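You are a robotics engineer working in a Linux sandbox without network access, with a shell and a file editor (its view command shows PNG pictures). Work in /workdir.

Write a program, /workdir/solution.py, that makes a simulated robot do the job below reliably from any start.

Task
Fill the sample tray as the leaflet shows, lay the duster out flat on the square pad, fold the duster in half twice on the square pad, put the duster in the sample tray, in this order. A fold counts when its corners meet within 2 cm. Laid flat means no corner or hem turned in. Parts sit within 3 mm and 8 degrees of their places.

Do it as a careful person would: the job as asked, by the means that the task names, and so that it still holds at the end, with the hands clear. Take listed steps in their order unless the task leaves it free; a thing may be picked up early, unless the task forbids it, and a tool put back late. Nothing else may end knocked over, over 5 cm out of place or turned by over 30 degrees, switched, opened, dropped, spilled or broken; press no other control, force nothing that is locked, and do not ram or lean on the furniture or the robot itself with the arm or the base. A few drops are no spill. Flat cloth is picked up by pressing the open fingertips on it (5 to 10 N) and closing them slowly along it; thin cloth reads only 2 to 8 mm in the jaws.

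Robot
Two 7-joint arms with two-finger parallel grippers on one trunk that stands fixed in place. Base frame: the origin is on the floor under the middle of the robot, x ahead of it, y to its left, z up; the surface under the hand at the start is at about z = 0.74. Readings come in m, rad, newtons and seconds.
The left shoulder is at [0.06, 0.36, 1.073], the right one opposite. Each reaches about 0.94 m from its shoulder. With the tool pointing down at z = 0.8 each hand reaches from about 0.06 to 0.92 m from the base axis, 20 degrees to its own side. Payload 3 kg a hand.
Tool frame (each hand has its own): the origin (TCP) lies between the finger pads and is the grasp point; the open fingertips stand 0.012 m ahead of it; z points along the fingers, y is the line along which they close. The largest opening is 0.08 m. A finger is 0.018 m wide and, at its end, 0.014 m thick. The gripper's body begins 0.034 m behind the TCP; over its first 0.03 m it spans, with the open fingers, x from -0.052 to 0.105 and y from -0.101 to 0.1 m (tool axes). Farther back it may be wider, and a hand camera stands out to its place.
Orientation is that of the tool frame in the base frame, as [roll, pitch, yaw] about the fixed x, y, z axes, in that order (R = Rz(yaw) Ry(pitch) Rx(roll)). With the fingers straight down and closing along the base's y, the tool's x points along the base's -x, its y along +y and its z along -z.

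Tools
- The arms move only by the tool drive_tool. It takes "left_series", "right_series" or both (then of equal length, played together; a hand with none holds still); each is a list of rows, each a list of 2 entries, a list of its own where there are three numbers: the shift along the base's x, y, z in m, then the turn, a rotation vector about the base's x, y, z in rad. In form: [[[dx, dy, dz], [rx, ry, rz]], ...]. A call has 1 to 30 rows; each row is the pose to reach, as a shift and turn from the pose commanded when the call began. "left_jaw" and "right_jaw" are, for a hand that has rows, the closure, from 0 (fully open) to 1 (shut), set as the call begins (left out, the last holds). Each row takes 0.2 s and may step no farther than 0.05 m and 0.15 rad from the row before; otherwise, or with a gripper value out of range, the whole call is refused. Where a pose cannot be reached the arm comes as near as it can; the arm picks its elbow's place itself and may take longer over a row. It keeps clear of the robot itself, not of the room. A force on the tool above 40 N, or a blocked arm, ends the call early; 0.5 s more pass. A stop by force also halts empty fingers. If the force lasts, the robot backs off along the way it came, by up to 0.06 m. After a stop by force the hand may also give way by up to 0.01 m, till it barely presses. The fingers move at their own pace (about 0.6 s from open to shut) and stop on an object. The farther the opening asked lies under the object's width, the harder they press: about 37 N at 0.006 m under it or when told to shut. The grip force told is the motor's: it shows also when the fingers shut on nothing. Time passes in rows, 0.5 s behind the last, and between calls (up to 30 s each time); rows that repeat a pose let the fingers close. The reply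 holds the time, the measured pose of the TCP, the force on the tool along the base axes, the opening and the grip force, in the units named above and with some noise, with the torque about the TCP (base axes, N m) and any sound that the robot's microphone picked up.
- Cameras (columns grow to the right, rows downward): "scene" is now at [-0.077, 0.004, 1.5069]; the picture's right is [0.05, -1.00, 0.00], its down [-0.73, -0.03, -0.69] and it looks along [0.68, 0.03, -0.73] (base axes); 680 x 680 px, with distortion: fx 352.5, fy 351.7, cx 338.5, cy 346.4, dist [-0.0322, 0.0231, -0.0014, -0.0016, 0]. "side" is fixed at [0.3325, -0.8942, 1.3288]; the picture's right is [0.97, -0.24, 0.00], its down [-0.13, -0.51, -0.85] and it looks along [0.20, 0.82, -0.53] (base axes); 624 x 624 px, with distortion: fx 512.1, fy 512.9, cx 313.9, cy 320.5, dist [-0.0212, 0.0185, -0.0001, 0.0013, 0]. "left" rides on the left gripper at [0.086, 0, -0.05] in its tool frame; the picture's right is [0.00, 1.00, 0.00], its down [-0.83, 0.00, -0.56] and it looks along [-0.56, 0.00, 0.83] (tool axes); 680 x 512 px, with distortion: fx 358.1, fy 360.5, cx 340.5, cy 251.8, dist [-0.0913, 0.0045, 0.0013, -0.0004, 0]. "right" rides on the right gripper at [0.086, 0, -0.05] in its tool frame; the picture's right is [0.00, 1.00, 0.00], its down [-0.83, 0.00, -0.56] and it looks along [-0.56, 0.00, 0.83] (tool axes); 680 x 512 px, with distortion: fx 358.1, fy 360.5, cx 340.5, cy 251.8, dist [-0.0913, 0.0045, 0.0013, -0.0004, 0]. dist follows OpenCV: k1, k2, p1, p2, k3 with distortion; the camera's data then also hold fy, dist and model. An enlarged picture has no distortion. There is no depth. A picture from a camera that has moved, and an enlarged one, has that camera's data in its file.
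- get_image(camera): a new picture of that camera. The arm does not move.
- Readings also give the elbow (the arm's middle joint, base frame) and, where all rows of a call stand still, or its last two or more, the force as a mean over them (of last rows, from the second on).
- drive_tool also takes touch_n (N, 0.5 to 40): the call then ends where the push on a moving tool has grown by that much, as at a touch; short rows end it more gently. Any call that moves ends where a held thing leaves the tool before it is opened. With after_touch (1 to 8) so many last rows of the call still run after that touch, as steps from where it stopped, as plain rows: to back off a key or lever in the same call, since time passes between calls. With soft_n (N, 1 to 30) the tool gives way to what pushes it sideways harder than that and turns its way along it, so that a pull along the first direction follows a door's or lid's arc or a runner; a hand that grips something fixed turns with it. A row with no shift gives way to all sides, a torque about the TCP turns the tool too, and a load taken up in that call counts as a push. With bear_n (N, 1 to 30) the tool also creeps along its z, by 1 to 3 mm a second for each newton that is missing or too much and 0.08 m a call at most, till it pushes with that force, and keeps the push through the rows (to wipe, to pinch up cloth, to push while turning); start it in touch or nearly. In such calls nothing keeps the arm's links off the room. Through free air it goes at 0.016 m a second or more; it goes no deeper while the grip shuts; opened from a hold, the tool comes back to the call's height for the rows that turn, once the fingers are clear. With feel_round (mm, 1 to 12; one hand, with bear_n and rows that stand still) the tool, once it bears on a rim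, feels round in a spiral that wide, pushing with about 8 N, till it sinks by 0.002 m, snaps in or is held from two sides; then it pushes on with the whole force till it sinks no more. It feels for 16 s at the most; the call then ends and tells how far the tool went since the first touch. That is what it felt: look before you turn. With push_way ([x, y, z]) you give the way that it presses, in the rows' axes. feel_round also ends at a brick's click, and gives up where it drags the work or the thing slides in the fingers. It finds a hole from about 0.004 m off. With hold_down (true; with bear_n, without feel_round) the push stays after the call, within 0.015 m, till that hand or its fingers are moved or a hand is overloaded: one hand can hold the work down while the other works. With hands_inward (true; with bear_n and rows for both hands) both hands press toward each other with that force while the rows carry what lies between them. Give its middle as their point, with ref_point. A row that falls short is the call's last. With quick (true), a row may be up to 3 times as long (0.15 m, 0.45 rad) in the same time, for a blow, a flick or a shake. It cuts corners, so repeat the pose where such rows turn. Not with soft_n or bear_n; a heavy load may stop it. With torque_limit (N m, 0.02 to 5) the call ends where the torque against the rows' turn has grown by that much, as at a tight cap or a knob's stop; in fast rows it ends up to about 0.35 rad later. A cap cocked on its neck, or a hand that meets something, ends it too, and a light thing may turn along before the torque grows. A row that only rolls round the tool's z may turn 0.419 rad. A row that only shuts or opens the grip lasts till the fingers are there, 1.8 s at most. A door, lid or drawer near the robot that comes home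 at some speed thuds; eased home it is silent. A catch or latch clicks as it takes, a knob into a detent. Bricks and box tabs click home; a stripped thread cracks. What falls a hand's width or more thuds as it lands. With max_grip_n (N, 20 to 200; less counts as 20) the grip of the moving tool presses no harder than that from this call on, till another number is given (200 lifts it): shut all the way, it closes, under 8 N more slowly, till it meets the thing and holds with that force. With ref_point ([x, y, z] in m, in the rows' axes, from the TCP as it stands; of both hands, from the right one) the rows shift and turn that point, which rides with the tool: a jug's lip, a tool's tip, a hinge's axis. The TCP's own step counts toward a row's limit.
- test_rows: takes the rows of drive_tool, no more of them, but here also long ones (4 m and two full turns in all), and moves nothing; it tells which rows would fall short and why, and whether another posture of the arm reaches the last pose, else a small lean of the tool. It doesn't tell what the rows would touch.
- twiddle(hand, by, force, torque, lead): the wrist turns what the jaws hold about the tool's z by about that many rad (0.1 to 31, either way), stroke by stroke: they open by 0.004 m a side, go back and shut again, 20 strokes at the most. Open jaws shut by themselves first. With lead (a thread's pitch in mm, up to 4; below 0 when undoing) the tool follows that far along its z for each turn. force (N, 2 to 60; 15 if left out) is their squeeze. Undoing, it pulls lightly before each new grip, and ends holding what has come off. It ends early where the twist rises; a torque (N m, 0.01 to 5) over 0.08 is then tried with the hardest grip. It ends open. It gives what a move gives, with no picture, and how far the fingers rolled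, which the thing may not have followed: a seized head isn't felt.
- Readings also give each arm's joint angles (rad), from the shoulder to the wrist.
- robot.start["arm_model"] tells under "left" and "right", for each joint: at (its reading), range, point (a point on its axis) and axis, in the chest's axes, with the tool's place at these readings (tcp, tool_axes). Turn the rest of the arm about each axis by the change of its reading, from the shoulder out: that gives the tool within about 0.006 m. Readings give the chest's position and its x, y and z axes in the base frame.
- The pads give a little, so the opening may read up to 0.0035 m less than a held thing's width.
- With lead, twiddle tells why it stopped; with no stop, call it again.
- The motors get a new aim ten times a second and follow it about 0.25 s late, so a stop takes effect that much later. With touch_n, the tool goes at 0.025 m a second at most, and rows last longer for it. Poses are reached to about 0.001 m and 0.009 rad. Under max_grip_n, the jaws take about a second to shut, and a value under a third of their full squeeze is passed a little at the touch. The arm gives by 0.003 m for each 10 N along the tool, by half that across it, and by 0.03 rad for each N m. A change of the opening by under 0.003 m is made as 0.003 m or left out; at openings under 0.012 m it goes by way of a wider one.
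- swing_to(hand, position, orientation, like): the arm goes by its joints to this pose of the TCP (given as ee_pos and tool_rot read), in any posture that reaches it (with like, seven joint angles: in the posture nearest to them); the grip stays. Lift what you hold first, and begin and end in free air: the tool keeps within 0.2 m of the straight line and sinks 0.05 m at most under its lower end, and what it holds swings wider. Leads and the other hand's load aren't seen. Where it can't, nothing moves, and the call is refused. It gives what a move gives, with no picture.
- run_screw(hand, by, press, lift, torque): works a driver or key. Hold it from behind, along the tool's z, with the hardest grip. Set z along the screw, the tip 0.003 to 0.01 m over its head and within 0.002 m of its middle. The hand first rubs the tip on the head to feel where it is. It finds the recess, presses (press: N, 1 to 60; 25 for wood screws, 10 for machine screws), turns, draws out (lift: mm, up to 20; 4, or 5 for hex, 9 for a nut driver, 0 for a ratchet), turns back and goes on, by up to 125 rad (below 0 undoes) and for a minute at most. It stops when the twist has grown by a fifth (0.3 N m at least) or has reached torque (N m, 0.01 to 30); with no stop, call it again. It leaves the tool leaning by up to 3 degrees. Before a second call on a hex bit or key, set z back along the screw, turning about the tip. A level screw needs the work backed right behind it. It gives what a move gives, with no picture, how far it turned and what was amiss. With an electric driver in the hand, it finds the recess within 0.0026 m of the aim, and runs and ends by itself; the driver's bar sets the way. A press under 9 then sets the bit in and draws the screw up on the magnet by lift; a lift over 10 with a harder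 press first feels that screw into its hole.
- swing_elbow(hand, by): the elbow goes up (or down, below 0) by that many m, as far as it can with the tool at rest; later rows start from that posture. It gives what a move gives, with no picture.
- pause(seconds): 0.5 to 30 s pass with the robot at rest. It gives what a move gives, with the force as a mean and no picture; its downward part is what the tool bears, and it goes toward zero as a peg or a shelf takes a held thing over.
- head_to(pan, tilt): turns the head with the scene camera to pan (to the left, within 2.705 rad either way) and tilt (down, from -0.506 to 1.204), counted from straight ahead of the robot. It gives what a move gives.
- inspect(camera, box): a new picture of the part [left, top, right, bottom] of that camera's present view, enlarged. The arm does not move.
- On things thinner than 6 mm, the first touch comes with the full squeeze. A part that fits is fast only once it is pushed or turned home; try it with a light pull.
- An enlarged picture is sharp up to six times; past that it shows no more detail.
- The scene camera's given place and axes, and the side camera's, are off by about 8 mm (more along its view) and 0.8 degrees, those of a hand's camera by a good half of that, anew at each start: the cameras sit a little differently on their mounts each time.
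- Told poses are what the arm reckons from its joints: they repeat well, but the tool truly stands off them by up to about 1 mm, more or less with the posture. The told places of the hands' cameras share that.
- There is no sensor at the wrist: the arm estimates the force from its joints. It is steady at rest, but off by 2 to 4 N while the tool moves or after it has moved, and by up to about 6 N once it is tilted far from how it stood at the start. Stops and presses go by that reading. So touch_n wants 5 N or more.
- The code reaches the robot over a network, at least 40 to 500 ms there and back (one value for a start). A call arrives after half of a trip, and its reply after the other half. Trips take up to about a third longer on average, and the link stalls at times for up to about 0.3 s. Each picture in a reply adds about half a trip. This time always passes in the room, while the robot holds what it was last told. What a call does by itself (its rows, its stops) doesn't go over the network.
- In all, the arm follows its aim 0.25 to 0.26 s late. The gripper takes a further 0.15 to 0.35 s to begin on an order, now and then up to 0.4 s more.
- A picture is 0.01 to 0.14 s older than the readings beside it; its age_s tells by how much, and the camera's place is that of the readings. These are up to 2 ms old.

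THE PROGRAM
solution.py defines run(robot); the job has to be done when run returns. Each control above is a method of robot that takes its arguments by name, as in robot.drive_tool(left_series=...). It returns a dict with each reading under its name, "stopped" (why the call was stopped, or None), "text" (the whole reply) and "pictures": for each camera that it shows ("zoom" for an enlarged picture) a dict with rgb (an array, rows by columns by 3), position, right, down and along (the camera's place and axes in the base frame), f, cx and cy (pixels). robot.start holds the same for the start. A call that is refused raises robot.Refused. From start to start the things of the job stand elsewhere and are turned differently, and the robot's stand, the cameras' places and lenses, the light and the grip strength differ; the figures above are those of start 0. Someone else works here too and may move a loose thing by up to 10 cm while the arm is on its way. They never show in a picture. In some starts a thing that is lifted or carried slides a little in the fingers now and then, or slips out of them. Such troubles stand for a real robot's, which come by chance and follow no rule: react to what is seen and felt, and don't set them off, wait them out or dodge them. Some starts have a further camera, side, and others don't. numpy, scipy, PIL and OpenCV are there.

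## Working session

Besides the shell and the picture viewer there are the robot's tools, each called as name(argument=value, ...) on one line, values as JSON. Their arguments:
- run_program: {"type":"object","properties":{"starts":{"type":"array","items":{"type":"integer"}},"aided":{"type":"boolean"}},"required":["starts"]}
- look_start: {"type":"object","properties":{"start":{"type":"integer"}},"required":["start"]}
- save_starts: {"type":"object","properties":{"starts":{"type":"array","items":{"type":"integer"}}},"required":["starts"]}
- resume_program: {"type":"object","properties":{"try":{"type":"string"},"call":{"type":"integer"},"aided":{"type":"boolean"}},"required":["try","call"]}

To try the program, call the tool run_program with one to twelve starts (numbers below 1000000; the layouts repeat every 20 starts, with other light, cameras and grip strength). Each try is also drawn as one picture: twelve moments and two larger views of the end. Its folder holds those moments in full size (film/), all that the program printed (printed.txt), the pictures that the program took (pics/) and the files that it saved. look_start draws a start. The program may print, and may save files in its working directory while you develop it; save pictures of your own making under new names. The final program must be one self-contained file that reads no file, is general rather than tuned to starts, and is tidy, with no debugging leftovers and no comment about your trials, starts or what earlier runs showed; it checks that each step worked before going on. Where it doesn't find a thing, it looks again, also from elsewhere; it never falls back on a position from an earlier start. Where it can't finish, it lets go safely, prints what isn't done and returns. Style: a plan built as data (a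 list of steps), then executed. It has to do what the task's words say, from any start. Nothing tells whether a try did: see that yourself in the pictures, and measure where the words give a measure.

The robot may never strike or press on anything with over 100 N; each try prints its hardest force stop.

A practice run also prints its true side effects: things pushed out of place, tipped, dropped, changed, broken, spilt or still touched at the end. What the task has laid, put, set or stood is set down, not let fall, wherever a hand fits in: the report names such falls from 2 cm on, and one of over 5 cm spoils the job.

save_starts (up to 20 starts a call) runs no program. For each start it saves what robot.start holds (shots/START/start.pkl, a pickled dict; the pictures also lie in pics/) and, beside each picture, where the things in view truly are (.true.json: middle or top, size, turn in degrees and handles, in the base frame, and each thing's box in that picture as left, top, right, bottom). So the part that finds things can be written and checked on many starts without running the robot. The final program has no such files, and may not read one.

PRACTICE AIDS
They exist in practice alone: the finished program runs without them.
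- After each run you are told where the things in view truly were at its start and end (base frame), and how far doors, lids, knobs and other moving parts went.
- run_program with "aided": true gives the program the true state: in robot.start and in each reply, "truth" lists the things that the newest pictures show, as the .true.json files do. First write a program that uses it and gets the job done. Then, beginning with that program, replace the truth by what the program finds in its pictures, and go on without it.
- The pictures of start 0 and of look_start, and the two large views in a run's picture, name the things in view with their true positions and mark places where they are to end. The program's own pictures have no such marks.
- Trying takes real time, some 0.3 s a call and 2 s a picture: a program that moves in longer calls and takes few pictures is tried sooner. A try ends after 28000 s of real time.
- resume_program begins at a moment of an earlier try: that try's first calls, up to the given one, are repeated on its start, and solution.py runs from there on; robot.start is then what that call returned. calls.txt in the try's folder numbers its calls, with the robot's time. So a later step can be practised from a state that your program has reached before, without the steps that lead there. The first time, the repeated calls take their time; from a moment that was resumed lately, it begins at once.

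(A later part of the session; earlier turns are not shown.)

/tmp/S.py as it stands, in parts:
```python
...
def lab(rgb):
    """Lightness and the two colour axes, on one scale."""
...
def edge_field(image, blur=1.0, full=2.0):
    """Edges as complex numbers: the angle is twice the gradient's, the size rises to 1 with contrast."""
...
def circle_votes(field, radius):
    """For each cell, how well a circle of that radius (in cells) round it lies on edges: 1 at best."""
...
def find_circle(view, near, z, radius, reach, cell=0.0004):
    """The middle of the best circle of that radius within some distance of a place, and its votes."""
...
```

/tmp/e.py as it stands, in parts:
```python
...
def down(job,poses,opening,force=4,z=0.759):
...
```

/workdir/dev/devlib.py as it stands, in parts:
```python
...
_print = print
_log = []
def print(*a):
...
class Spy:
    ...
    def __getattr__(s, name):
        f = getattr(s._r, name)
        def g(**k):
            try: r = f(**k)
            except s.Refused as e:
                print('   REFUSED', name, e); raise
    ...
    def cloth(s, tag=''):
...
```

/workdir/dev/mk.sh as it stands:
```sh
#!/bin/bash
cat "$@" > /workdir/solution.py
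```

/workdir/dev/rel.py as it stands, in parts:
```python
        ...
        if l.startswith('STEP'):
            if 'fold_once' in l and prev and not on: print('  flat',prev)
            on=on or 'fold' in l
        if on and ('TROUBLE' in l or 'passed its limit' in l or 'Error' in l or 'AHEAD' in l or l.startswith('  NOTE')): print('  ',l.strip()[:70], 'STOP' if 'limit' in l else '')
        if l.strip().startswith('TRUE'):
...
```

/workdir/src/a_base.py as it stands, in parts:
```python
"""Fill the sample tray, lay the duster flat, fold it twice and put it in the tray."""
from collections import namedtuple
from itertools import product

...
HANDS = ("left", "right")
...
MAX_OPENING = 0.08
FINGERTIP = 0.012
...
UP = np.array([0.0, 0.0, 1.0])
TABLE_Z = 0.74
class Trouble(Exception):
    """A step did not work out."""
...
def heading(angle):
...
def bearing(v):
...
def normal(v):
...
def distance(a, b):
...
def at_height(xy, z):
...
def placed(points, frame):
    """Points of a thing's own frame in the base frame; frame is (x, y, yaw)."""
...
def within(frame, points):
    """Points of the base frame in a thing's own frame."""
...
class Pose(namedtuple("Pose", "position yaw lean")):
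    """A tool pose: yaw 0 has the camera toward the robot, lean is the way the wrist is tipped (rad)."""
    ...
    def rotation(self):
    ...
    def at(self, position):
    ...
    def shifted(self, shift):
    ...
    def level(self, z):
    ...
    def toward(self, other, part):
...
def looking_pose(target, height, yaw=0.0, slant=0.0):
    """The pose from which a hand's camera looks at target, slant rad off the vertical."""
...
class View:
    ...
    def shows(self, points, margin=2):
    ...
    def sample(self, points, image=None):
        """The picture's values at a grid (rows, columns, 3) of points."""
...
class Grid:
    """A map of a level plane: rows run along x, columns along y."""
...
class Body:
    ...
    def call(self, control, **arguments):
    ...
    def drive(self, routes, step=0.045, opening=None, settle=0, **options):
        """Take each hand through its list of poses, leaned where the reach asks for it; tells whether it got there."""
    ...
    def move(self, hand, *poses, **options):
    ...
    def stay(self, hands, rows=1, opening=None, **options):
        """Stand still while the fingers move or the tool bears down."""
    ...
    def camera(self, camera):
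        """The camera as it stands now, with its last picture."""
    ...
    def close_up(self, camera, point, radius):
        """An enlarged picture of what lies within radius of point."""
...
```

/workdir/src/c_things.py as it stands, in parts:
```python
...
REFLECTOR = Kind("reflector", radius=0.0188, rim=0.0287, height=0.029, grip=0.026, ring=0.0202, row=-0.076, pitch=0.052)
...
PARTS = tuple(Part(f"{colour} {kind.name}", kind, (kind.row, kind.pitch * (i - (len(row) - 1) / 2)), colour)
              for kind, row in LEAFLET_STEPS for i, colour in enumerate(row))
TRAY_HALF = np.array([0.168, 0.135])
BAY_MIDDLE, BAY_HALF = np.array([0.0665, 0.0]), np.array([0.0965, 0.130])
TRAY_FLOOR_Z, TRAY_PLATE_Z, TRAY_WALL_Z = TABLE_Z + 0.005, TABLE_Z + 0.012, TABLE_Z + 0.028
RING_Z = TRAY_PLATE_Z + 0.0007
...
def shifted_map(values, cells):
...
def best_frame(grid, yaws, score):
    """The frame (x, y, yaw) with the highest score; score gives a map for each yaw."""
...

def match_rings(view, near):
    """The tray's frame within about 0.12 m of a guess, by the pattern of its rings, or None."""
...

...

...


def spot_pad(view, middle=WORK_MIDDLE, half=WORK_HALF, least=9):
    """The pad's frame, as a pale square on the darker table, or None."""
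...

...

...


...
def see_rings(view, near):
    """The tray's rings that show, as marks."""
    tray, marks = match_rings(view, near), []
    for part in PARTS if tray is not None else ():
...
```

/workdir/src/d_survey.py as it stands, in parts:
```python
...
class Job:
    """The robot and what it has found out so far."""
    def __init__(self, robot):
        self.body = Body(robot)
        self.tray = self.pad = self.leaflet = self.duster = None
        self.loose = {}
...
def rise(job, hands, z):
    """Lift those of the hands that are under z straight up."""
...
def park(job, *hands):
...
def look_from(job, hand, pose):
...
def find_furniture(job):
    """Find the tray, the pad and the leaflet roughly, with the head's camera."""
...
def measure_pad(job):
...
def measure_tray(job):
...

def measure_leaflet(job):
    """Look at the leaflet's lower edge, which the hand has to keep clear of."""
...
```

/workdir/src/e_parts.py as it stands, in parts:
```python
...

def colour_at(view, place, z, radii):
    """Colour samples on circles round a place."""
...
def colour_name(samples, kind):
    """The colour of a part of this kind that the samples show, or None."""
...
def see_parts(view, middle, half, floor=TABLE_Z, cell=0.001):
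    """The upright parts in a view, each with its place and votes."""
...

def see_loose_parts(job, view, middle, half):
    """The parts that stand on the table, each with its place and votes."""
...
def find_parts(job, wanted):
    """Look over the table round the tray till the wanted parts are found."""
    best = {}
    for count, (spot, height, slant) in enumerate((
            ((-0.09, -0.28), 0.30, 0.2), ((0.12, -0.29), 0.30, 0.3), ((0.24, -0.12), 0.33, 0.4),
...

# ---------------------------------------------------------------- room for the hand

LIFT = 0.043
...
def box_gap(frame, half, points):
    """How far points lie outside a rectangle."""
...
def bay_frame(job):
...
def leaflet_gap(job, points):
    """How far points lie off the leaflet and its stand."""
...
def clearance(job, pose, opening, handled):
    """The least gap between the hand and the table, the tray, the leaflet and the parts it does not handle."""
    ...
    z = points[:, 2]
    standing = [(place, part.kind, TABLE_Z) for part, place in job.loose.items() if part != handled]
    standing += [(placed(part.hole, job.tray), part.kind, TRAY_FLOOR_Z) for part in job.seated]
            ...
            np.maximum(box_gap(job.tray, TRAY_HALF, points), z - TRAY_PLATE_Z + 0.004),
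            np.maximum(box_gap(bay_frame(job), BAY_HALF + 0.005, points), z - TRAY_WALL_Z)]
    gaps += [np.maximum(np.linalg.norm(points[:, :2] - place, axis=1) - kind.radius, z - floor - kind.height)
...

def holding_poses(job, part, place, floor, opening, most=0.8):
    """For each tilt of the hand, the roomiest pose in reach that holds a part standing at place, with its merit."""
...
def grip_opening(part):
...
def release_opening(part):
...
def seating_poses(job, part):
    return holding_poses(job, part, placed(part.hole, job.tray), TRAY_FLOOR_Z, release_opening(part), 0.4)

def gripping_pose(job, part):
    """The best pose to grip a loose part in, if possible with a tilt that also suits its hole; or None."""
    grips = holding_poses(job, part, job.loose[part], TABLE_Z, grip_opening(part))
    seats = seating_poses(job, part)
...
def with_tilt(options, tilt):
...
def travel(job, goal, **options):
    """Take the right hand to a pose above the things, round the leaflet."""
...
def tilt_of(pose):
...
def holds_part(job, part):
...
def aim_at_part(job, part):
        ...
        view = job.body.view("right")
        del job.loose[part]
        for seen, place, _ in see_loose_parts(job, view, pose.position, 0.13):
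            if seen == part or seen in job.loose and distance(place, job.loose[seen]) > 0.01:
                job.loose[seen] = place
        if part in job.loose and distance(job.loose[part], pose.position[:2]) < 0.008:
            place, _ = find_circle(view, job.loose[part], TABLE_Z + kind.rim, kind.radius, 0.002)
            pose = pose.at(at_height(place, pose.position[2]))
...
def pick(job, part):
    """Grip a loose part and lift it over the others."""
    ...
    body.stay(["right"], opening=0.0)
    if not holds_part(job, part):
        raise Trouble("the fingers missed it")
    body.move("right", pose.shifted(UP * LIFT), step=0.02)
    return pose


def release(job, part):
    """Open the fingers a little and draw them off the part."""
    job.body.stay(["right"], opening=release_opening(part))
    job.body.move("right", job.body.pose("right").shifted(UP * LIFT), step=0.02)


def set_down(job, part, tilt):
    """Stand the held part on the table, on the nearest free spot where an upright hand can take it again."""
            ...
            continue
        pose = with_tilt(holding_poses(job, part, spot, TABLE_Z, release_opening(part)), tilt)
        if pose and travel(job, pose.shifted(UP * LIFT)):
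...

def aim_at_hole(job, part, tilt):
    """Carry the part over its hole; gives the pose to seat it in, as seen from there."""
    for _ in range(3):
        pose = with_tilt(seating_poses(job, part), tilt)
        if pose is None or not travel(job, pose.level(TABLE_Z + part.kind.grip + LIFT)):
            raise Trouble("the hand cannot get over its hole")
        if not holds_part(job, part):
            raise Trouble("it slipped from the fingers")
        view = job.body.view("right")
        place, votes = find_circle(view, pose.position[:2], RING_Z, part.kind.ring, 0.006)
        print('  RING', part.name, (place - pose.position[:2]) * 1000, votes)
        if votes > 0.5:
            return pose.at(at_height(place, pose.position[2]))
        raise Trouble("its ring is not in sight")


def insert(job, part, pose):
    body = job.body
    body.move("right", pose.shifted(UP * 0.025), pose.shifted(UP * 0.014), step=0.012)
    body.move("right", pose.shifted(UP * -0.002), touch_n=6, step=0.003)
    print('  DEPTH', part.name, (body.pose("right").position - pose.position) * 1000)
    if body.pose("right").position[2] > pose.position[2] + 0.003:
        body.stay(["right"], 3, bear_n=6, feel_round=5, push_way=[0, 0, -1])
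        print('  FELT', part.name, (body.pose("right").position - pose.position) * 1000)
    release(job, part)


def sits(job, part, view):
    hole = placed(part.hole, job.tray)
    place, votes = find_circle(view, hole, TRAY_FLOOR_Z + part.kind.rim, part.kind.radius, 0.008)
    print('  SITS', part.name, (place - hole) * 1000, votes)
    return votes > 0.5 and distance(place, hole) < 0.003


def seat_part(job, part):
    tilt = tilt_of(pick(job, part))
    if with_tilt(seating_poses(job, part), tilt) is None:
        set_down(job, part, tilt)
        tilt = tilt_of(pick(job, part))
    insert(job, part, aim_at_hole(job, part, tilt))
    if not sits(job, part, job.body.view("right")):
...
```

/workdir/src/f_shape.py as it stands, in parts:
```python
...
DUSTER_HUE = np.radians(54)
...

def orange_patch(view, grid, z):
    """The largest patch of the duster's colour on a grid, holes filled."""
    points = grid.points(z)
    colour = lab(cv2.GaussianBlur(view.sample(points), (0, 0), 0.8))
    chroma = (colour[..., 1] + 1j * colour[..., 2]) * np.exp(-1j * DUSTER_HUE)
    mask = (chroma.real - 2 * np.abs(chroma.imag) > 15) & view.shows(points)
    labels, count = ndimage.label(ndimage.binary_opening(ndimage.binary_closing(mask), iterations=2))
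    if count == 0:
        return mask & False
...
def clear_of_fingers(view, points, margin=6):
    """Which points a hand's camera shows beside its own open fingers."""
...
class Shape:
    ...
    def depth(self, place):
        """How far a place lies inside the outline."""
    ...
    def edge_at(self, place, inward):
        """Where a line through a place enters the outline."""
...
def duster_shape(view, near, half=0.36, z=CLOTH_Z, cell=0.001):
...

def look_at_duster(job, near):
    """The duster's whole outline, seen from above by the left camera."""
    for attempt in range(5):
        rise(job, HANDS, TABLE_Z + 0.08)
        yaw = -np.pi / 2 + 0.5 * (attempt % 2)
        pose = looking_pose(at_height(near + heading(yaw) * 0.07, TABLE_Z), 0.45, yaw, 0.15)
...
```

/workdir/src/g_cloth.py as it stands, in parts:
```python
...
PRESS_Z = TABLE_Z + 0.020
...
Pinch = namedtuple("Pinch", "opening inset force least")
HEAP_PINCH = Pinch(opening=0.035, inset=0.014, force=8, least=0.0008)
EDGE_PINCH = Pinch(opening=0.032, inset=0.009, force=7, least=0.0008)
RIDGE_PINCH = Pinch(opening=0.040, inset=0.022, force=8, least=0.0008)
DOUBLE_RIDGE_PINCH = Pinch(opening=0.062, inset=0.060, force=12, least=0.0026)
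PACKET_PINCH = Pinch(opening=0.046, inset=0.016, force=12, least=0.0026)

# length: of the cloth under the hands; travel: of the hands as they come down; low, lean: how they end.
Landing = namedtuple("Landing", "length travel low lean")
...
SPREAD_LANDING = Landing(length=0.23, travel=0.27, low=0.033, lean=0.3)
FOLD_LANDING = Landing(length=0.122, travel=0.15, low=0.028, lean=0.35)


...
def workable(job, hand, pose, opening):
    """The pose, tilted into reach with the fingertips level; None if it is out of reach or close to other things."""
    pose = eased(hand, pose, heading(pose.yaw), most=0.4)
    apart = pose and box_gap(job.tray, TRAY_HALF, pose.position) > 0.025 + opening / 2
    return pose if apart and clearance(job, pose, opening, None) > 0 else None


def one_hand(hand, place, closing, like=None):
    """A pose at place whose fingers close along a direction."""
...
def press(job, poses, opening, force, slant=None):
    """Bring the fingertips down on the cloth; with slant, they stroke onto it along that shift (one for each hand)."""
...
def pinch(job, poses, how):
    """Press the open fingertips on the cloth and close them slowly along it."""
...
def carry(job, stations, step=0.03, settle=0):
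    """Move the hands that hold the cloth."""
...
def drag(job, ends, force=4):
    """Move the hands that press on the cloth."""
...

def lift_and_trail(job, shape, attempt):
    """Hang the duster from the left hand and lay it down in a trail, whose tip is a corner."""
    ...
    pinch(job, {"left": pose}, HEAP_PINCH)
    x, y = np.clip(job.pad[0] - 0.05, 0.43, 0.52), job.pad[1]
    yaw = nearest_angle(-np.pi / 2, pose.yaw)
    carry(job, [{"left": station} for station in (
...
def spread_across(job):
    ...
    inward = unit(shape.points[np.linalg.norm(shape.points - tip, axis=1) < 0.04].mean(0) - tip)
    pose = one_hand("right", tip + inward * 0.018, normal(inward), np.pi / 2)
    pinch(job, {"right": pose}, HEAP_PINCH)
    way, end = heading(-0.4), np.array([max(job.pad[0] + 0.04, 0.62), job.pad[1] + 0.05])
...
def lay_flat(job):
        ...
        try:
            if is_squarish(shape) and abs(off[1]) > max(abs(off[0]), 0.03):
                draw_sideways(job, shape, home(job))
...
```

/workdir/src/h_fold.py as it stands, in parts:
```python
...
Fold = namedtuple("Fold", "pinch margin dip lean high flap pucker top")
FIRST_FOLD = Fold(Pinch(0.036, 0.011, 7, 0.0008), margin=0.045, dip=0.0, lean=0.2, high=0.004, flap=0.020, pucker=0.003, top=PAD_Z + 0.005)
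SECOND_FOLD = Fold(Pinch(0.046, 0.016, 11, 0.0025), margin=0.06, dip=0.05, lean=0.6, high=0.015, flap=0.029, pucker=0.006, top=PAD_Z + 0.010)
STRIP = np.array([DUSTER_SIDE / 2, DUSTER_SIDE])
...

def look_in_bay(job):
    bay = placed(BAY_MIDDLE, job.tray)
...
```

View /workdir/view/a.png

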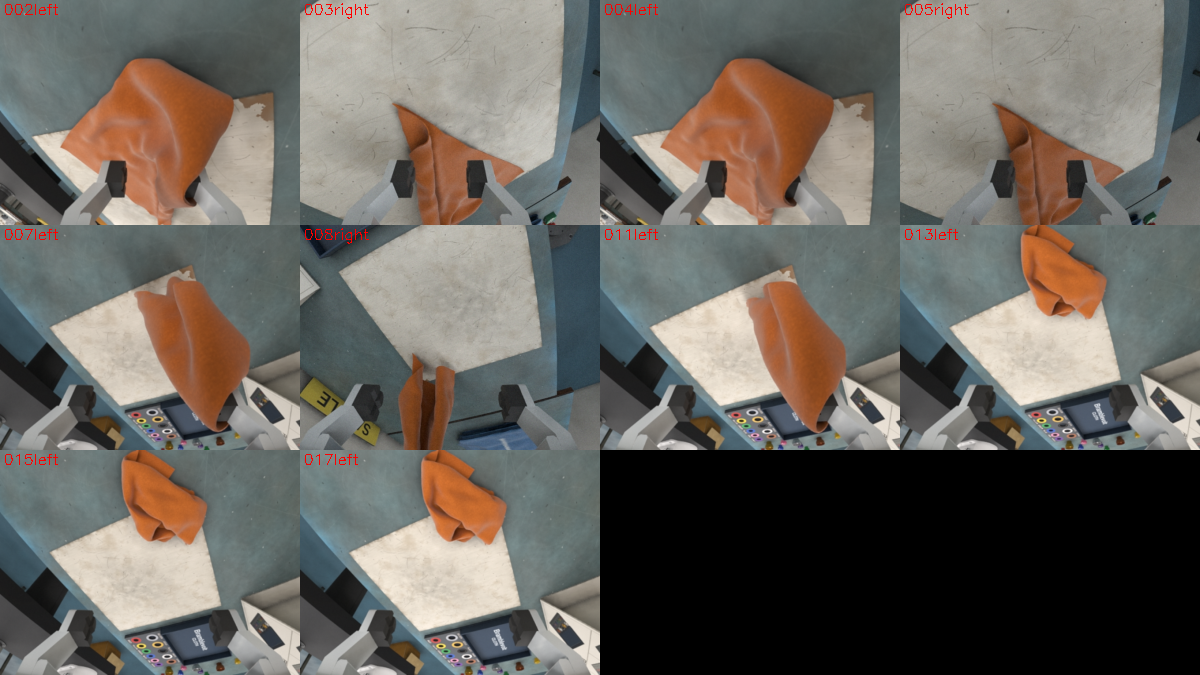

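```bash
cd /workdir; cp -r src dev/src_0130; python - <<'EOF'
import re
def sub(path, old, new, count=1):
    s=open(path).read(); assert s.count(old)>=1, (path, old[:60]); open(path,'w').write(s.replace(old,new) if count==0 else s.replace(old,new,count))

# ---- c_things: holes with or without their parts
c='src/c_things.py'
s=open(c).read(); a=s.index('def match_rings'); b=s.index('def spot_pad')
s=s[:a]+'''def circle_at_hole(part, seated):
    """The height and the radius of the circle that shows at a part's hole: its rim, or the ring round the hole."""
    return (TRAY_FLOOR_Z + part.kind.rim, part.kind.radius) if part in seated else (RING_Z, part.kind.ring)


def match_holes(view, near, seated=()):
    """The tray's frame within about 0.12 m of a guess, by the pattern of its holes, or None."""
    grid, votes = Grid(near, 0.26, 0.0015), {}
    for z, radius in {circle_at_hole(part, seated) for part in PARTS}:
        points = grid.points(z)
        field = edge_field(view.sample(points)) * view.shows(points)
        votes[z, radius] = cv2.GaussianBlur(circle_votes(field, radius / grid.cell).clip(0, 0.5), (0, 0), 1.0)

    def score(yaw):
        return sum(shifted_map(votes[circle_at_hole(part, seated)], placed(part.hole, (0, 0, yaw)) / grid.cell)
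                   for part in PARTS) / len(PARTS)

    frame, top = best_frame(grid, near[2] + np.radians(np.arange(-24, 24.1, 1.0)), score)
    return frame if top > 0.17 else None


'''+s[b:]
s=s.replace('match_rings(view, near), []','match_holes(view, near), []')
open(c,'w').write(s)

# ---- d_survey: look at the tray again
sub('src/d_survey.py','def measure_leaflet(job):','''def follow_tray(job):
    """Measure the tray again, in case it has moved; gives the parts whose holes do not look as they should."""
    for yaw in (0.0, 0.8, -0.8):
        rise(job, ["right"], TABLE_Z + 0.12)
        view = look_from(job, "right", looking_pose(at_height(placed((-0.09, 0.0), job.tray), RING_Z), 0.28, yaw, 0.2))
        frame = match_holes(view, job.tray, job.seated)
        found = {part: find_circle(view, placed(part.hole, frame), *circle_at_hole(part, job.seated), 0.005)
                 for part in (PARTS if frame is not None else ())}
        places = {part: place for part, (place, votes) in found.items() if votes > 0.5}
        if len(places) >= 7:
            def misfit(tray):
                return np.concatenate([placed(part.hole, tray) - place for part, place in places.items()])

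            job.tray = optimize.least_squares(misfit, frame, loss="cauchy", f_scale=0.001, x_scale=0.001).x
            print('  NOTE tray', job.tray, [(round(1000 * distance(p, placed(k.hole, job.tray)), 1), round(v, 2)) for k, (p, v) in found.items()])
            return {part for part in PARTS
                    if part not in places or distance(places[part], placed(part.hole, job.tray)) > 0.003}
    find_furniture(job)
    raise Trouble("the tray was not where it had been")


def measure_leaflet(job):''')

# ---- e_parts
e='src/e_parts.py'
s=open(e).read(); a=s.index('def see_loose_parts'); b=s.index('# ---------------------------------------------------------------- room for')
s=s[:a]+'''def floor_at(job, place):
    """The height of what a part stands on at a place."""
    if box_gap(job.tray, TRAY_HALF, place) > 0:
        return TABLE_Z
    in_hole = min(distance(place, placed(part.hole, job.tray)) for part in PARTS) < 0.003
    return TRAY_FLOOR_Z if in_hole or box_gap(bay_frame(job), BAY_HALF, place) < 0 else TRAY_PLATE_Z


def see_loose_parts(job, view, middle, half, floor=TABLE_Z):
    """The parts that stand loose on a floor of this height, each with its place and votes."""
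    return [(part, place, votes) for part, place, votes in see_parts(view, middle, half, floor)
            if part not in job.seated and floor_at(job, place) == floor
            and leaflet_gap(job, at_height(place, TABLE_Z)) > 0]


def find_parts(job, wanted=PARTS):
    """Look over the table round the tray, and last over the tray itself, till the wanted parts are found."""
    best = {}
    for count, (spot, height, slant, floor) in enumerate(SEARCH):
        if count >= 3 and all(part in best or part in job.seated for part in wanted):
            break
        target = placed(spot, job.tray)
        if not travel(job, looking_pose(at_height(target, TABLE_Z), height, 0.0, slant), opening=MAX_OPENING):
            continue
        view = job.body.view("right")
        for part, place, votes in see_loose_parts(job, view, target, 0.3, floor):
            score = votes - distance(place, view.position[:2]) - (floor > TABLE_Z)
            if score > best.get(part, (-9,))[0] and clear_of_fingers(view, at_height(place, floor), 20):
                best[part] = score, place
    job.loose = {part: place for part, (_, place) in best.items()}


'''+s[b:]
s=s.replace('''def colour_at(view''','''# Where the right camera looks for parts: a spot in the tray's frame, from what height and slant, and on which floor.
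SEARCH = (
    ((-0.09, -0.28), 0.30, 0.2, TABLE_Z), ((0.12, -0.29), 0.30, 0.3, TABLE_Z), ((0.24, -0.12), 0.33, 0.4, TABLE_Z),
    ((0.28, -0.36), 0.33, 0.5, TABLE_Z), ((-0.1, -0.45), 0.35, 0.2, TABLE_Z), ((0.0, -0.22), 0.25, 0.4, TABLE_Z),
    ((0.2, -0.18), 0.25, 0.4, TABLE_Z), ((-0.1, 0.0), 0.35, 0.2, TABLE_Z), ((0.1, 0.2), 0.35, 0.3, TABLE_Z),
    ((-0.05, 0.0), 0.25, 0.2, TRAY_PLATE_Z), ((0.0, 0.0), 0.25, 0.2, TRAY_FLOOR_Z))


def colour_at(view''',1)
s=s.replace("standing = [(place, part.kind, TABLE_Z) for part","standing = [(place, part.kind, floor_at(job, place)) for part")
s=s.replace("np.maximum(box_gap(bay_frame(job), BAY_HALF + 0.005, points), z - TRAY_WALL_Z)]","np.maximum(np.abs(box_gap(bay_frame(job), BAY_HALF - 0.007, points)) - 0.012, z - TRAY_WALL_Z)]")
s=s.replace('''def holding_poses(job, part, place, floor, opening, most=0.8):''','''def holding_poses(job, part, place, opening, most=1.0):''')
s=s.replace('''    best = {}
    for tilt, turn in product((t for t in np.arange(-16, 17) * 0.05 if abs(t) < most + 0.01), np.radians(np.arange(-180, 181, 15))):''','''    best, floor, steps = {}, floor_at(job, place), round(most / 0.05)
    for tilt, turn in product(np.arange(-steps, steps + 1) * 0.05, np.radians(np.arange(-180, 181, 15))):''')
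s=s.replace("placed(part.hole, job.tray), TRAY_FLOOR_Z, release_opening(part), 0.4)","placed(part.hole, job.tray), release_opening(part), 0.4)")
s=s.replace("job.loose[part], TABLE_Z, grip_opening(part))","job.loose[part], grip_opening(part))")
s=s.replace("holding_poses(job, part, spot, TABLE_Z, release_opening(part))","holding_poses(job, part, spot, release_opening(part))")
s=s.replace('''        del job.loose[part]
        for seen, place, _ in see_loose_parts(job, view, pose.position, 0.13):
            if seen == part or seen in job.loose and distance(place, job.loose[seen]) > 0.01:''','''        floor = floor_at(job, job.loose.pop(part))
        for seen, place, _ in see_loose_parts(job, view, pose.position, 0.13, floor):
            if seen == part or floor == TABLE_Z and seen in job.loose and distance(place, job.loose[seen]) > 0.01:''')
s=s.replace("find_circle(view, job.loose[part], TABLE_Z + kind.rim,","find_circle(view, job.loose[part], floor + kind.rim,")
a=s.index('def aim_at_hole')
s=s[:a]+'''def aim_at_hole(job, part, tilt):
    """Carry the part over its hole; gives the pose to seat it in, as seen from there."""
    pose = with_tilt(seating_poses(job, part), tilt)
    if pose is None or not travel(job, pose.level(TABLE_Z + part.kind.grip + LIFT)):
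        raise Trouble("the hand cannot get over its hole")
    if not holds_part(job, part):
        raise Trouble("it slipped from the fingers")
    view = job.body.view("right")
    place, votes = find_circle(view, pose.position[:2], RING_Z, part.kind.ring, 0.006)
    colour = colour_name(colour_at(view, place, RING_Z, [part.kind.ring - 0.0007]), part.kind)
    print('  RING', part.name, (place - pose.position[:2]) * 1000, votes, colour)
    if votes < 0.5:
        raise Trouble("its ring is not in sight")
    return pose.at(at_height(place, pose.position[2]))


def insert(job, part, pose):
    """Lower the part into its hole, feeling for it if it lands on the rim; gives the place where it went in."""
    body = job.body
    body.move("right", pose.shifted(UP * 0.025), pose.shifted(UP * 0.014), step=0.012)
    body.move("right", pose.shifted(UP * -0.002), touch_n=6, step=0.003)
    print('  DEPTH', part.name, (body.pose("right").position - pose.position) * 1000)
    if body.pose("right").position[2] > pose.position[2] + 0.003:
        body.stay(["right"], 3, bear_n=6, feel_round=5, push_way=[0, 0, -1])
        print('  FELT', part.name, (body.pose("right").position - pose.position) * 1000)
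    reached = body.pose("right").position
    if reached[2] > pose.position[2] + 0.004:
        raise Trouble("it does not go into its hole")
    release(job, part)
    return reached[:2]


def seat_part(job, part):
    """Take a part to its hole, by way of a nearer spot if the grip that reaches it does not suit the hole."""
    if part in job.seated:
        return
    tilt = tilt_of(pick(job, part))
    if with_tilt(seating_poses(job, part), tilt) is None:
        set_down(job, part, tilt)
        tilt = tilt_of(pick(job, part))
    reached = insert(job, part, aim_at_hole(job, part, tilt))
    job.seated.add(part)
    place, votes = find_circle(job.body.view("right"), reached, *circle_at_hole(part, job.seated), 0.008)
    off = distance(place, placed(part.hole, job.tray))
    print('  SITS', part.name, (place - placed(part.hole, job.tray)) * 1000, votes)
    if votes < 0.5 or off > 0.0025:
        check_parts(job)


def check_parts(job):
    """See that every part that was put in its hole sits there."""
    astray = follow_tray(job) & job.seated
    job.seated -= astray
    if astray:
        raise Trouble("not in its hole: " + ", ".join(sorted(part.name for part in astray)))


def free_hand(job):
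    """After a mishap with a part: set down what is still held and take a new look at the tray."""
    rise(job, ["right"], TABLE_Z + REFLECTOR.grip + LIFT)
    if job.held and holds_part(job, job.held):
        set_down(job, job.held, tilt_of(job.body.pose("right")))
    job.held = None
    follow_tray(job)
'''
s=s.replace('''    if not holds_part(job, part):
        raise Trouble("the fingers missed it")
''','''    if not holds_part(job, part):
        release(job, part)
        raise Trouble("the fingers missed it")
    job.held = part
''')
s=s.replace('''    job.body.stay(["right"], opening=release_opening(part))
''','''    job.body.stay(["right"], opening=release_opening(part))
    job.held = None
''')
open(e,'w').write(s)
sub('src/d_survey.py','self.leaflet = self.duster = None','self.leaflet = self.duster = self.held = None')

# ---- f_shape: cloth that clings to a finger
f='src/f_shape.py'
sub(f,'''def orange_patch(view, grid, z):
    """The largest patch of the duster's colour on a grid, holes filled."""
    points = grid.points(z)
    colour = lab(cv2.GaussianBlur(view.sample(points), (0, 0), 0.8))
    chroma = (colour[..., 1] + 1j * colour[..., 2]) * np.exp(-1j * DUSTER_HUE)
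    mask = (chroma.real - 2 * np.abs(chroma.imag) > 15) & view.shows(points)
    labels, count = ndimage.label(ndimage.binary_opening(ndimage.binary_closing(mask), iterations=2))
''','''def is_orange(view, points):
    """Which of a grid of points show the duster's colour."""
    colour = lab(cv2.GaussianBlur(view.sample(points), (0, 0), 0.8))
    chroma = (colour[..., 1] + 1j * colour[..., 2]) * np.exp(-1j * DUSTER_HUE)
    return (chroma.real - 2 * np.abs(chroma.imag) > 15) & view.shows(points)


def orange_patch(view, grid, z):
    """The largest patch of the duster's colour on a grid, holes filled."""
    mask = is_orange(view, grid.points(z))
    labels, count = ndimage.label(ndimage.binary_opening(ndimage.binary_closing(mask), iterations=2))
''')
sub(f,'def look_at_duster(job, near):','''def clings(job, hand):
    """Whether the duster hangs on a fingertip of the open, raised hand."""
    view, pose = job.body.view(hand), job.body.pose(hand)
    round_tip = Grid((0.0, 0.045), 0.014, 0.002).points(FINGERTIP + 0.003)
    share = max(is_orange(view, pose.position + (round_tip * [1, side, 1]) @ pose.rotation.as_matrix().T).mean()
                for side in (1, -1))
    if share > 0.03: print('  NOTE clings', hand, share)
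    return share > 0.25


def clear_hands(job):
    """Raise the hands from the duster, and shake it off low over the table if it clings to a finger."""
    body = job.body
    hands = [hand for hand in HANDS if body.pose(hand).position[2] < TABLE_Z + 0.12]
    rise(job, hands, TABLE_Z + 0.07)
    for _ in range(3):
        if not hands:
            return
        raised = {hand: Pose(at_height(body.pose(hand).position, TABLE_Z + 0.28), body.pose(hand).yaw) for hand in hands}
        body.drive({hand: [pose] for hand, pose in raised.items()}, opening=MAX_OPENING)
        hands = [hand for hand in hands if clings(job, hand)]
        for hand in hands:
            body.move(hand, raised[hand].level(TABLE_Z + 0.17))
            body.call("drive_tool", quick=True,
                      **{hand + "_series": [[[0, 0, dip], [0, 0, 0]] for dip in (-0.07, 0) * 3 + (0,)]})


def look_at_duster(job, near):''')
sub(f,'''    for attempt in range(5):
        rise(job, HANDS, TABLE_Z + 0.08)
''','''    clear_hands(job)
    for attempt in range(5):
''')

# ---- g_cloth
g='src/g_cloth.py'
sub(g,'''RIDGE_PINCH = Pinch(opening=0.040, inset=0.022, force=8, least=0.0008)
DOUBLE_RIDGE_PINCH = Pinch(opening=0.062, inset=0.060, force=12, least=0.0026)
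PACKET_PINCH = Pinch(opening=0.046, inset=0.016, force=12, least=0.0026)
''','')
sub(g,'FOLD_LANDING = Landing(length=0.122, travel=0.15, low=0.028, lean=0.35)\n','')
sub(g,'''    apart = pose and box_gap(job.tray, TRAY_HALF, pose.position) > 0.025 + opening / 2
    return pose if apart and clearance(job, pose, opening, None) > 0 else None
''','''    if pose is None or clearance(job, pose, opening, None) <= 0:
        return None
    off_walls = max(box_gap(job.tray, TRAY_HALF, pose.position), -box_gap(bay_frame(job), BAY_HALF, pose.position))
    return pose if off_walls > 0.025 + opening / 2 else None
''')
sub(g,'''    x, y = np.clip(job.pad[0] - 0.05, 0.43, 0.52), job.pad[1]
''','''    far_left = max(job.pad[1] - 0.1, 0.0)
    x, y = np.clip(job.pad[0] - 0.05, 0.43, 0.52 - 0.3 * far_left), job.pad[1] - 0.25 * far_left
''')
sub(g,'''    pose = one_hand("right", tip + inward * 0.018, normal(inward), np.pi / 2)
''','''    poses = [one_hand("right", tip + inward * 0.018, closing, np.pi / 2) for closing in (normal(inward), X)]
    pose = next((pose for pose in poses if workable(job, "right", pose, HEAP_PINCH.opening)), poses[0])
''')
sub(g,'def lift_and_trail(job','''def fetch(job, shape):
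    """Bring the duster back to the pad from on the tray or beyond it."""
    spots = sorted(Grid(shape.middle, 0.15, 0.02).points(0.0).reshape(-1, 3)[:, :2], key=shape.depth, reverse=True)
    poses = (one_hand("right", spot, X).shifted(UP * 0.01) for spot in spots if shape.depth(spot) > 0.01)
    pose = next((pose for pose in poses if workable(job, "right", pose, HEAP_PINCH.opening)), None)
    if pose is None:
        raise Trouble("the duster is out of reach")
    park(job, "left")
    pinch(job, {"right": pose}, HEAP_PINCH)
    carry(job, [{"right": pose.level(TABLE_Z + 0.32)}])
    lay_aside(job)


def lift_and_trail(job''')
sub(g,'''            if is_squarish(shape) and abs(off[1]) >''','''            if within(job.tray, shape.middle)[1] < TRAY_HALF[1] + 0.02:
                fetch(job, shape)
            elif is_squarish(shape) and abs(off[1]) >''')

# ---- h_fold
h='src/h_fold.py'
s=open(h).read()
s=s.replace('flap=0.020','flap=0.016').replace('flap=0.029','flap=0.022')
a=s.index('def look_in_bay')
s=s[:a]+'''# ---------------------------------------------------------------- putting the duster away

PACKET_PINCH = Pinch(opening=0.046, inset=0.016, force=9, least=0.0025)
PACKET_ASKEW = 0.4


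def look_in_bay(job):
    """The duster's outline in the tray's bay, seen from above by the right camera."""
    clear_hands(job)
    bay = bay_frame(job)
    view = look_from(job, "right", looking_pose(at_height(bay, TABLE_Z), 0.3, 0.0, 0.15))
    shape = duster_shape(view, bay, 0.25, TRAY_FLOOR_Z + 0.012)
    job.body.robot.seen(shape)
    if shape is None or box_gap(bay, BAY_HALF, shape.middle) > -0.03:
        raise Trouble("it is not in the bay")
    job.duster = shape
    return shape


def stow(job):
    """Take the packet where its two folds meet, so that no layer can slide, and draw it over the wall into the bay."""
    body, shape = job.body, job.duster
    park(job, "left")
    inward = heading(shape.frame[2] + np.pi / 2 - PACKET_ASKEW)
    place = shape.edge_at(placed(0.012 - shape.half, shape.frame), inward) + inward * PACKET_PINCH.inset
    start = Pose(at_height(place, PRESS_Z + 0.003), shape.frame[2] - PACKET_ASKEW, -inward * 0.05)
    end = Pose(at_height(placed((-0.035, -0.055), bay_frame(job)), TRAY_FLOOR_Z + 0.02), job.tray[2] - PACKET_ASKEW - 0.25)
    stations = [start.toward(end, part).level(TABLE_Z + high).shifted([aside, 0, 0])._replace(lean=-inward * lean)
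                for part, high, aside, lean in ((0.08, 0.065, 0, 0.3), (0.8, 0.065, 0.03, 0.3), (0.93, 0.04, 0.015, 0.2))]
    pinch(job, {"right": start}, PACKET_PINCH)
    body.robot.cloth('pinched')
    carry(job, [{"right": station} for station in stations + [end]], step=0.02)
    body.robot.cloth('carried')
    body.stay(["right"], 3, opening=0.04)


def in_bay(job, shape):
    return box_gap(bay_frame(job), BAY_HALF, shape.points).max() < -0.002


def settle(job):
    """Draw the packet clear of the bay's walls and press its loose corners down."""
    shape = look_in_bay(job)
    for _ in range(3):
        if not in_bay(job, shape):
            press(job, {"right": Pose(at_height(shape.frame, PRESS_Z + 0.012), shape.frame[2])}, 0.07, 5)
            drag(job, {"right": Pose(at_height(bay_frame(job), PRESS_Z), job.tray[2])}, 5)
            shape = look_in_bay(job)
    out = heading(shape.frame[2] + np.pi / 2)
    pose = Pose(at_height(placed(shape.half - [0.04, 0.025], shape.frame), PRESS_Z + 0.012), bearing(out))
    if box_gap(bay_frame(job), BAY_HALF, pose.position) < -0.04:
        press(job, {"right": pose}, 0.04, 9, {"right": out * 0.03})
        shape = look_in_bay(job)
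    if not (in_bay(job, shape) and measures(shape, PACKET, 0.03)):
        raise Trouble("it does not lie folded in the bay")
'''
open(h,'w').write(s)
open('src/i_plan.py','w').write('''# ---------------------------------------------------------------- the plan

# recover: what frees the hands after a mishap; back_to: the action to take up again then, if not the step's own.
Step = namedtuple("Step", "name action recover back_to tries", defaults=(None, None, 3))

PLAN = [
    Step("find the tray, the pad and the leaflet", find_furniture),
    Step("measure the tray", measure_tray, back_to=find_furniture),
    Step("measure the leaflet", measure_leaflet, back_to=find_furniture),
    Step("find the parts", find_parts),
    *[Step(f"seat the {part.name}", partial(seat_part, part=part), free_hand, find_parts, 4) for part in PARTS],
    Step("check the filled tray", check_parts, back_to=find_parts),
    Step("measure the pad", measure_pad, find_furniture),
    Step("lay the duster flat on the pad", lay_flat, lay_aside),
    Step("fold the duster in half", fold_once, lay_aside, lay_flat, 5),
    Step("fold the duster in half again", fold_twice, lay_aside, lay_flat, 5),
    Step("put the duster in the tray", stow, lay_aside, lay_flat),
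    Step("settle the duster in the tray", settle, lay_aside, lay_flat),
]


def attempt(name, action, job):
    """Carry out an action; tells whether it worked."""
    try:
        action(job)
    except Trouble as trouble:
        print(f"Could not {name}: {trouble}.")
        return False
    return True


def execute(plan, job):
    """Work through a plan, going back after a mishap; gives the steps that remain undone."""
    failures, index = Counter(), 0
    while index < len(plan):
        step = plan[index]
        print('STEP', step.name, job.body.robot.n)
        if attempt(step.name, step.action, job):
            index += 1
            continue
        failures[step.name] += 1
        if step.recover:
            attempt("recover from that", step.recover, job)
        if failures[step.name] == step.tries:
            break
        index = [other.action for other in plan].index(step.back_to or step.action)
    return plan[index:]


def run(robot):
    job = Job(robot)
    undone = execute(PLAN, job)
    attempt("clear the hands", lambda job: park(job, *HANDS), job)
    print("Not done: " + "; ".join(step.name for step in undone) + "." if undone else "The job is done.")
''')
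sub('src/a_base.py','from collections import namedtuple\n','from collections import Counter, namedtuple\nfrom functools import partial\n')
EOF
cat > dev/e10.py <<'EOF'
def corners(job,cam,idx):
    for i in idx:
        job.body.close_up(cam,at_height(job.duster.tips[i].place,0.75),0.045); print('  ZOOM',job.body.robot.n,i)
def cloth_steps(job):
    for step in (lay_flat,fold_once,fold_twice,stow,settle):
        print('STEP',step.__name__,job.body.robot.n)
        try: step(job)
        except Trouble as t:
            print('TROUBLE',step.__name__,t); lay_aside(job)
            if step not in (fold_once,fold_twice) or not measures(job.duster,STRIP if step is fold_once else PACKET,0.03): break
        if step is fold_once: corners(job,'left',(1,2))
        if step is fold_twice: corners(job,'left',(2,))
        if step is settle: corners(job,'right',(2,))
@dev
def run(robot):
    job=Job(robot); b=job.body
    find_furniture(job); measure_tray(job); measure_leaflet(job); follow_tray(job); measure_pad(job)
    print('frames',job.tray,job.pad,job.leaflet,b.camera_error)
    cloth_steps(job)
    park(job,*HANDS)
EOF
cat > dev/e11.py <<'EOF'
@dev
def run(robot):
    job=Job(robot); undone=execute(PLAN[:16],job); print('NOTE undone',[s.name for s in undone]); park(job,*HANDS)
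EOF
dev/mk.sh src/*.py dev/devlib.py dev/e11.py; python -c "import solution"; grep -n "def attempt\|attempt" src/*.py | head -20
```

```text
src/f_shape.py:162:    for attempt in range(5):
src/f_shape.py:163:        yaw = -np.pi / 2 + 0.5 * (attempt % 2)
src/g_cloth.py:151:def lift_and_trail(job, shape, attempt):
src/g_cloth.py:158:    pose = poses[attempt // 2 % min(3, len(poses))]
src/i_plan.py:22:def attempt(name, action, job):
src/i_plan.py:38:        if attempt(step.name, step.action, job):
src/i_plan.py:43:            attempt("recover from that", step.recover, job)
src/i_plan.py:53:    attempt("clear the hands", lambda job: park(job, *HANDS), job)
```

```bash
cd /workdir; sed -i 's/def attempt(name/def worked(name/; s/if attempt(step.name/if worked(step.name/; s/ attempt("/ worked("/' src/i_plan.py; cat > dev/e12.py <<'EOF'
def corners(job,cam,idx):
    for i in idx:
        job.body.close_up(cam,at_height(job.duster.tips[i].place,0.75),0.045); print('  ZOOM',job.body.robot.n,i)
def hooked(step):
    def act(job):
        try: step.action(job)
        finally:
            if step.action is measure_pad: print('frames',job.tray,job.pad,job.leaflet,job.body.camera_error)
        if step.action is fold_once: corners(job,'left',(1,2))
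        if step.action is fold_twice: corners(job,'left',(2,))
        if step.action is settle: corners(job,'right',(2,))
    return act
@dev
def run(robot):
    job=Job(robot); acts={s.action:hooked(s) for s in PLAN}
    plan=[s._replace(action=acts[s.action],back_to=acts.get(s.back_to)) for s in PLAN]
    if SKIP: plan=[s for s in plan if 'seat' not in s.name and 'parts' not in s.name]
    undone=execute(plan,job); print('NOTE undone',[s.name for s in undone]); park(job,*HANDS)
EOF
python - <<'EOF'
s=open('/workdir/dev/devlib.py').read()
s=s.replace("        def g(**k):\n","        def g(**k):\n            if time.time()-_T0>CAP: raise SystemError('real time cap')\n").replace("_log = []","_log = []; _T0=time.time(); CAP=2700; SKIP=False")
open('/workdir/dev/devlib.py','w').write(s)
s=open('/workdir/dev/rel.py').read()
s=s.replace("if 'fold_once' in l and prev and not on: print('  flat',prev)","if ('fold_once' in l or re.match(r'STEP fold the duster in half \\d',l)) and prev: print('  flat',l.split()[-1],prev)\n            if 'STEP lay' in l: on=False").replace("'TROUBLE' in l or","'TROUBLE' in l or 'Could not' in l or")
open('/workdir/dev/rel.py','w').write(s)
EOF
dev/mk.sh src/*.py dev/devlib.py dev/e12.py; python -c "import solution"
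```

```text
(no output)
```

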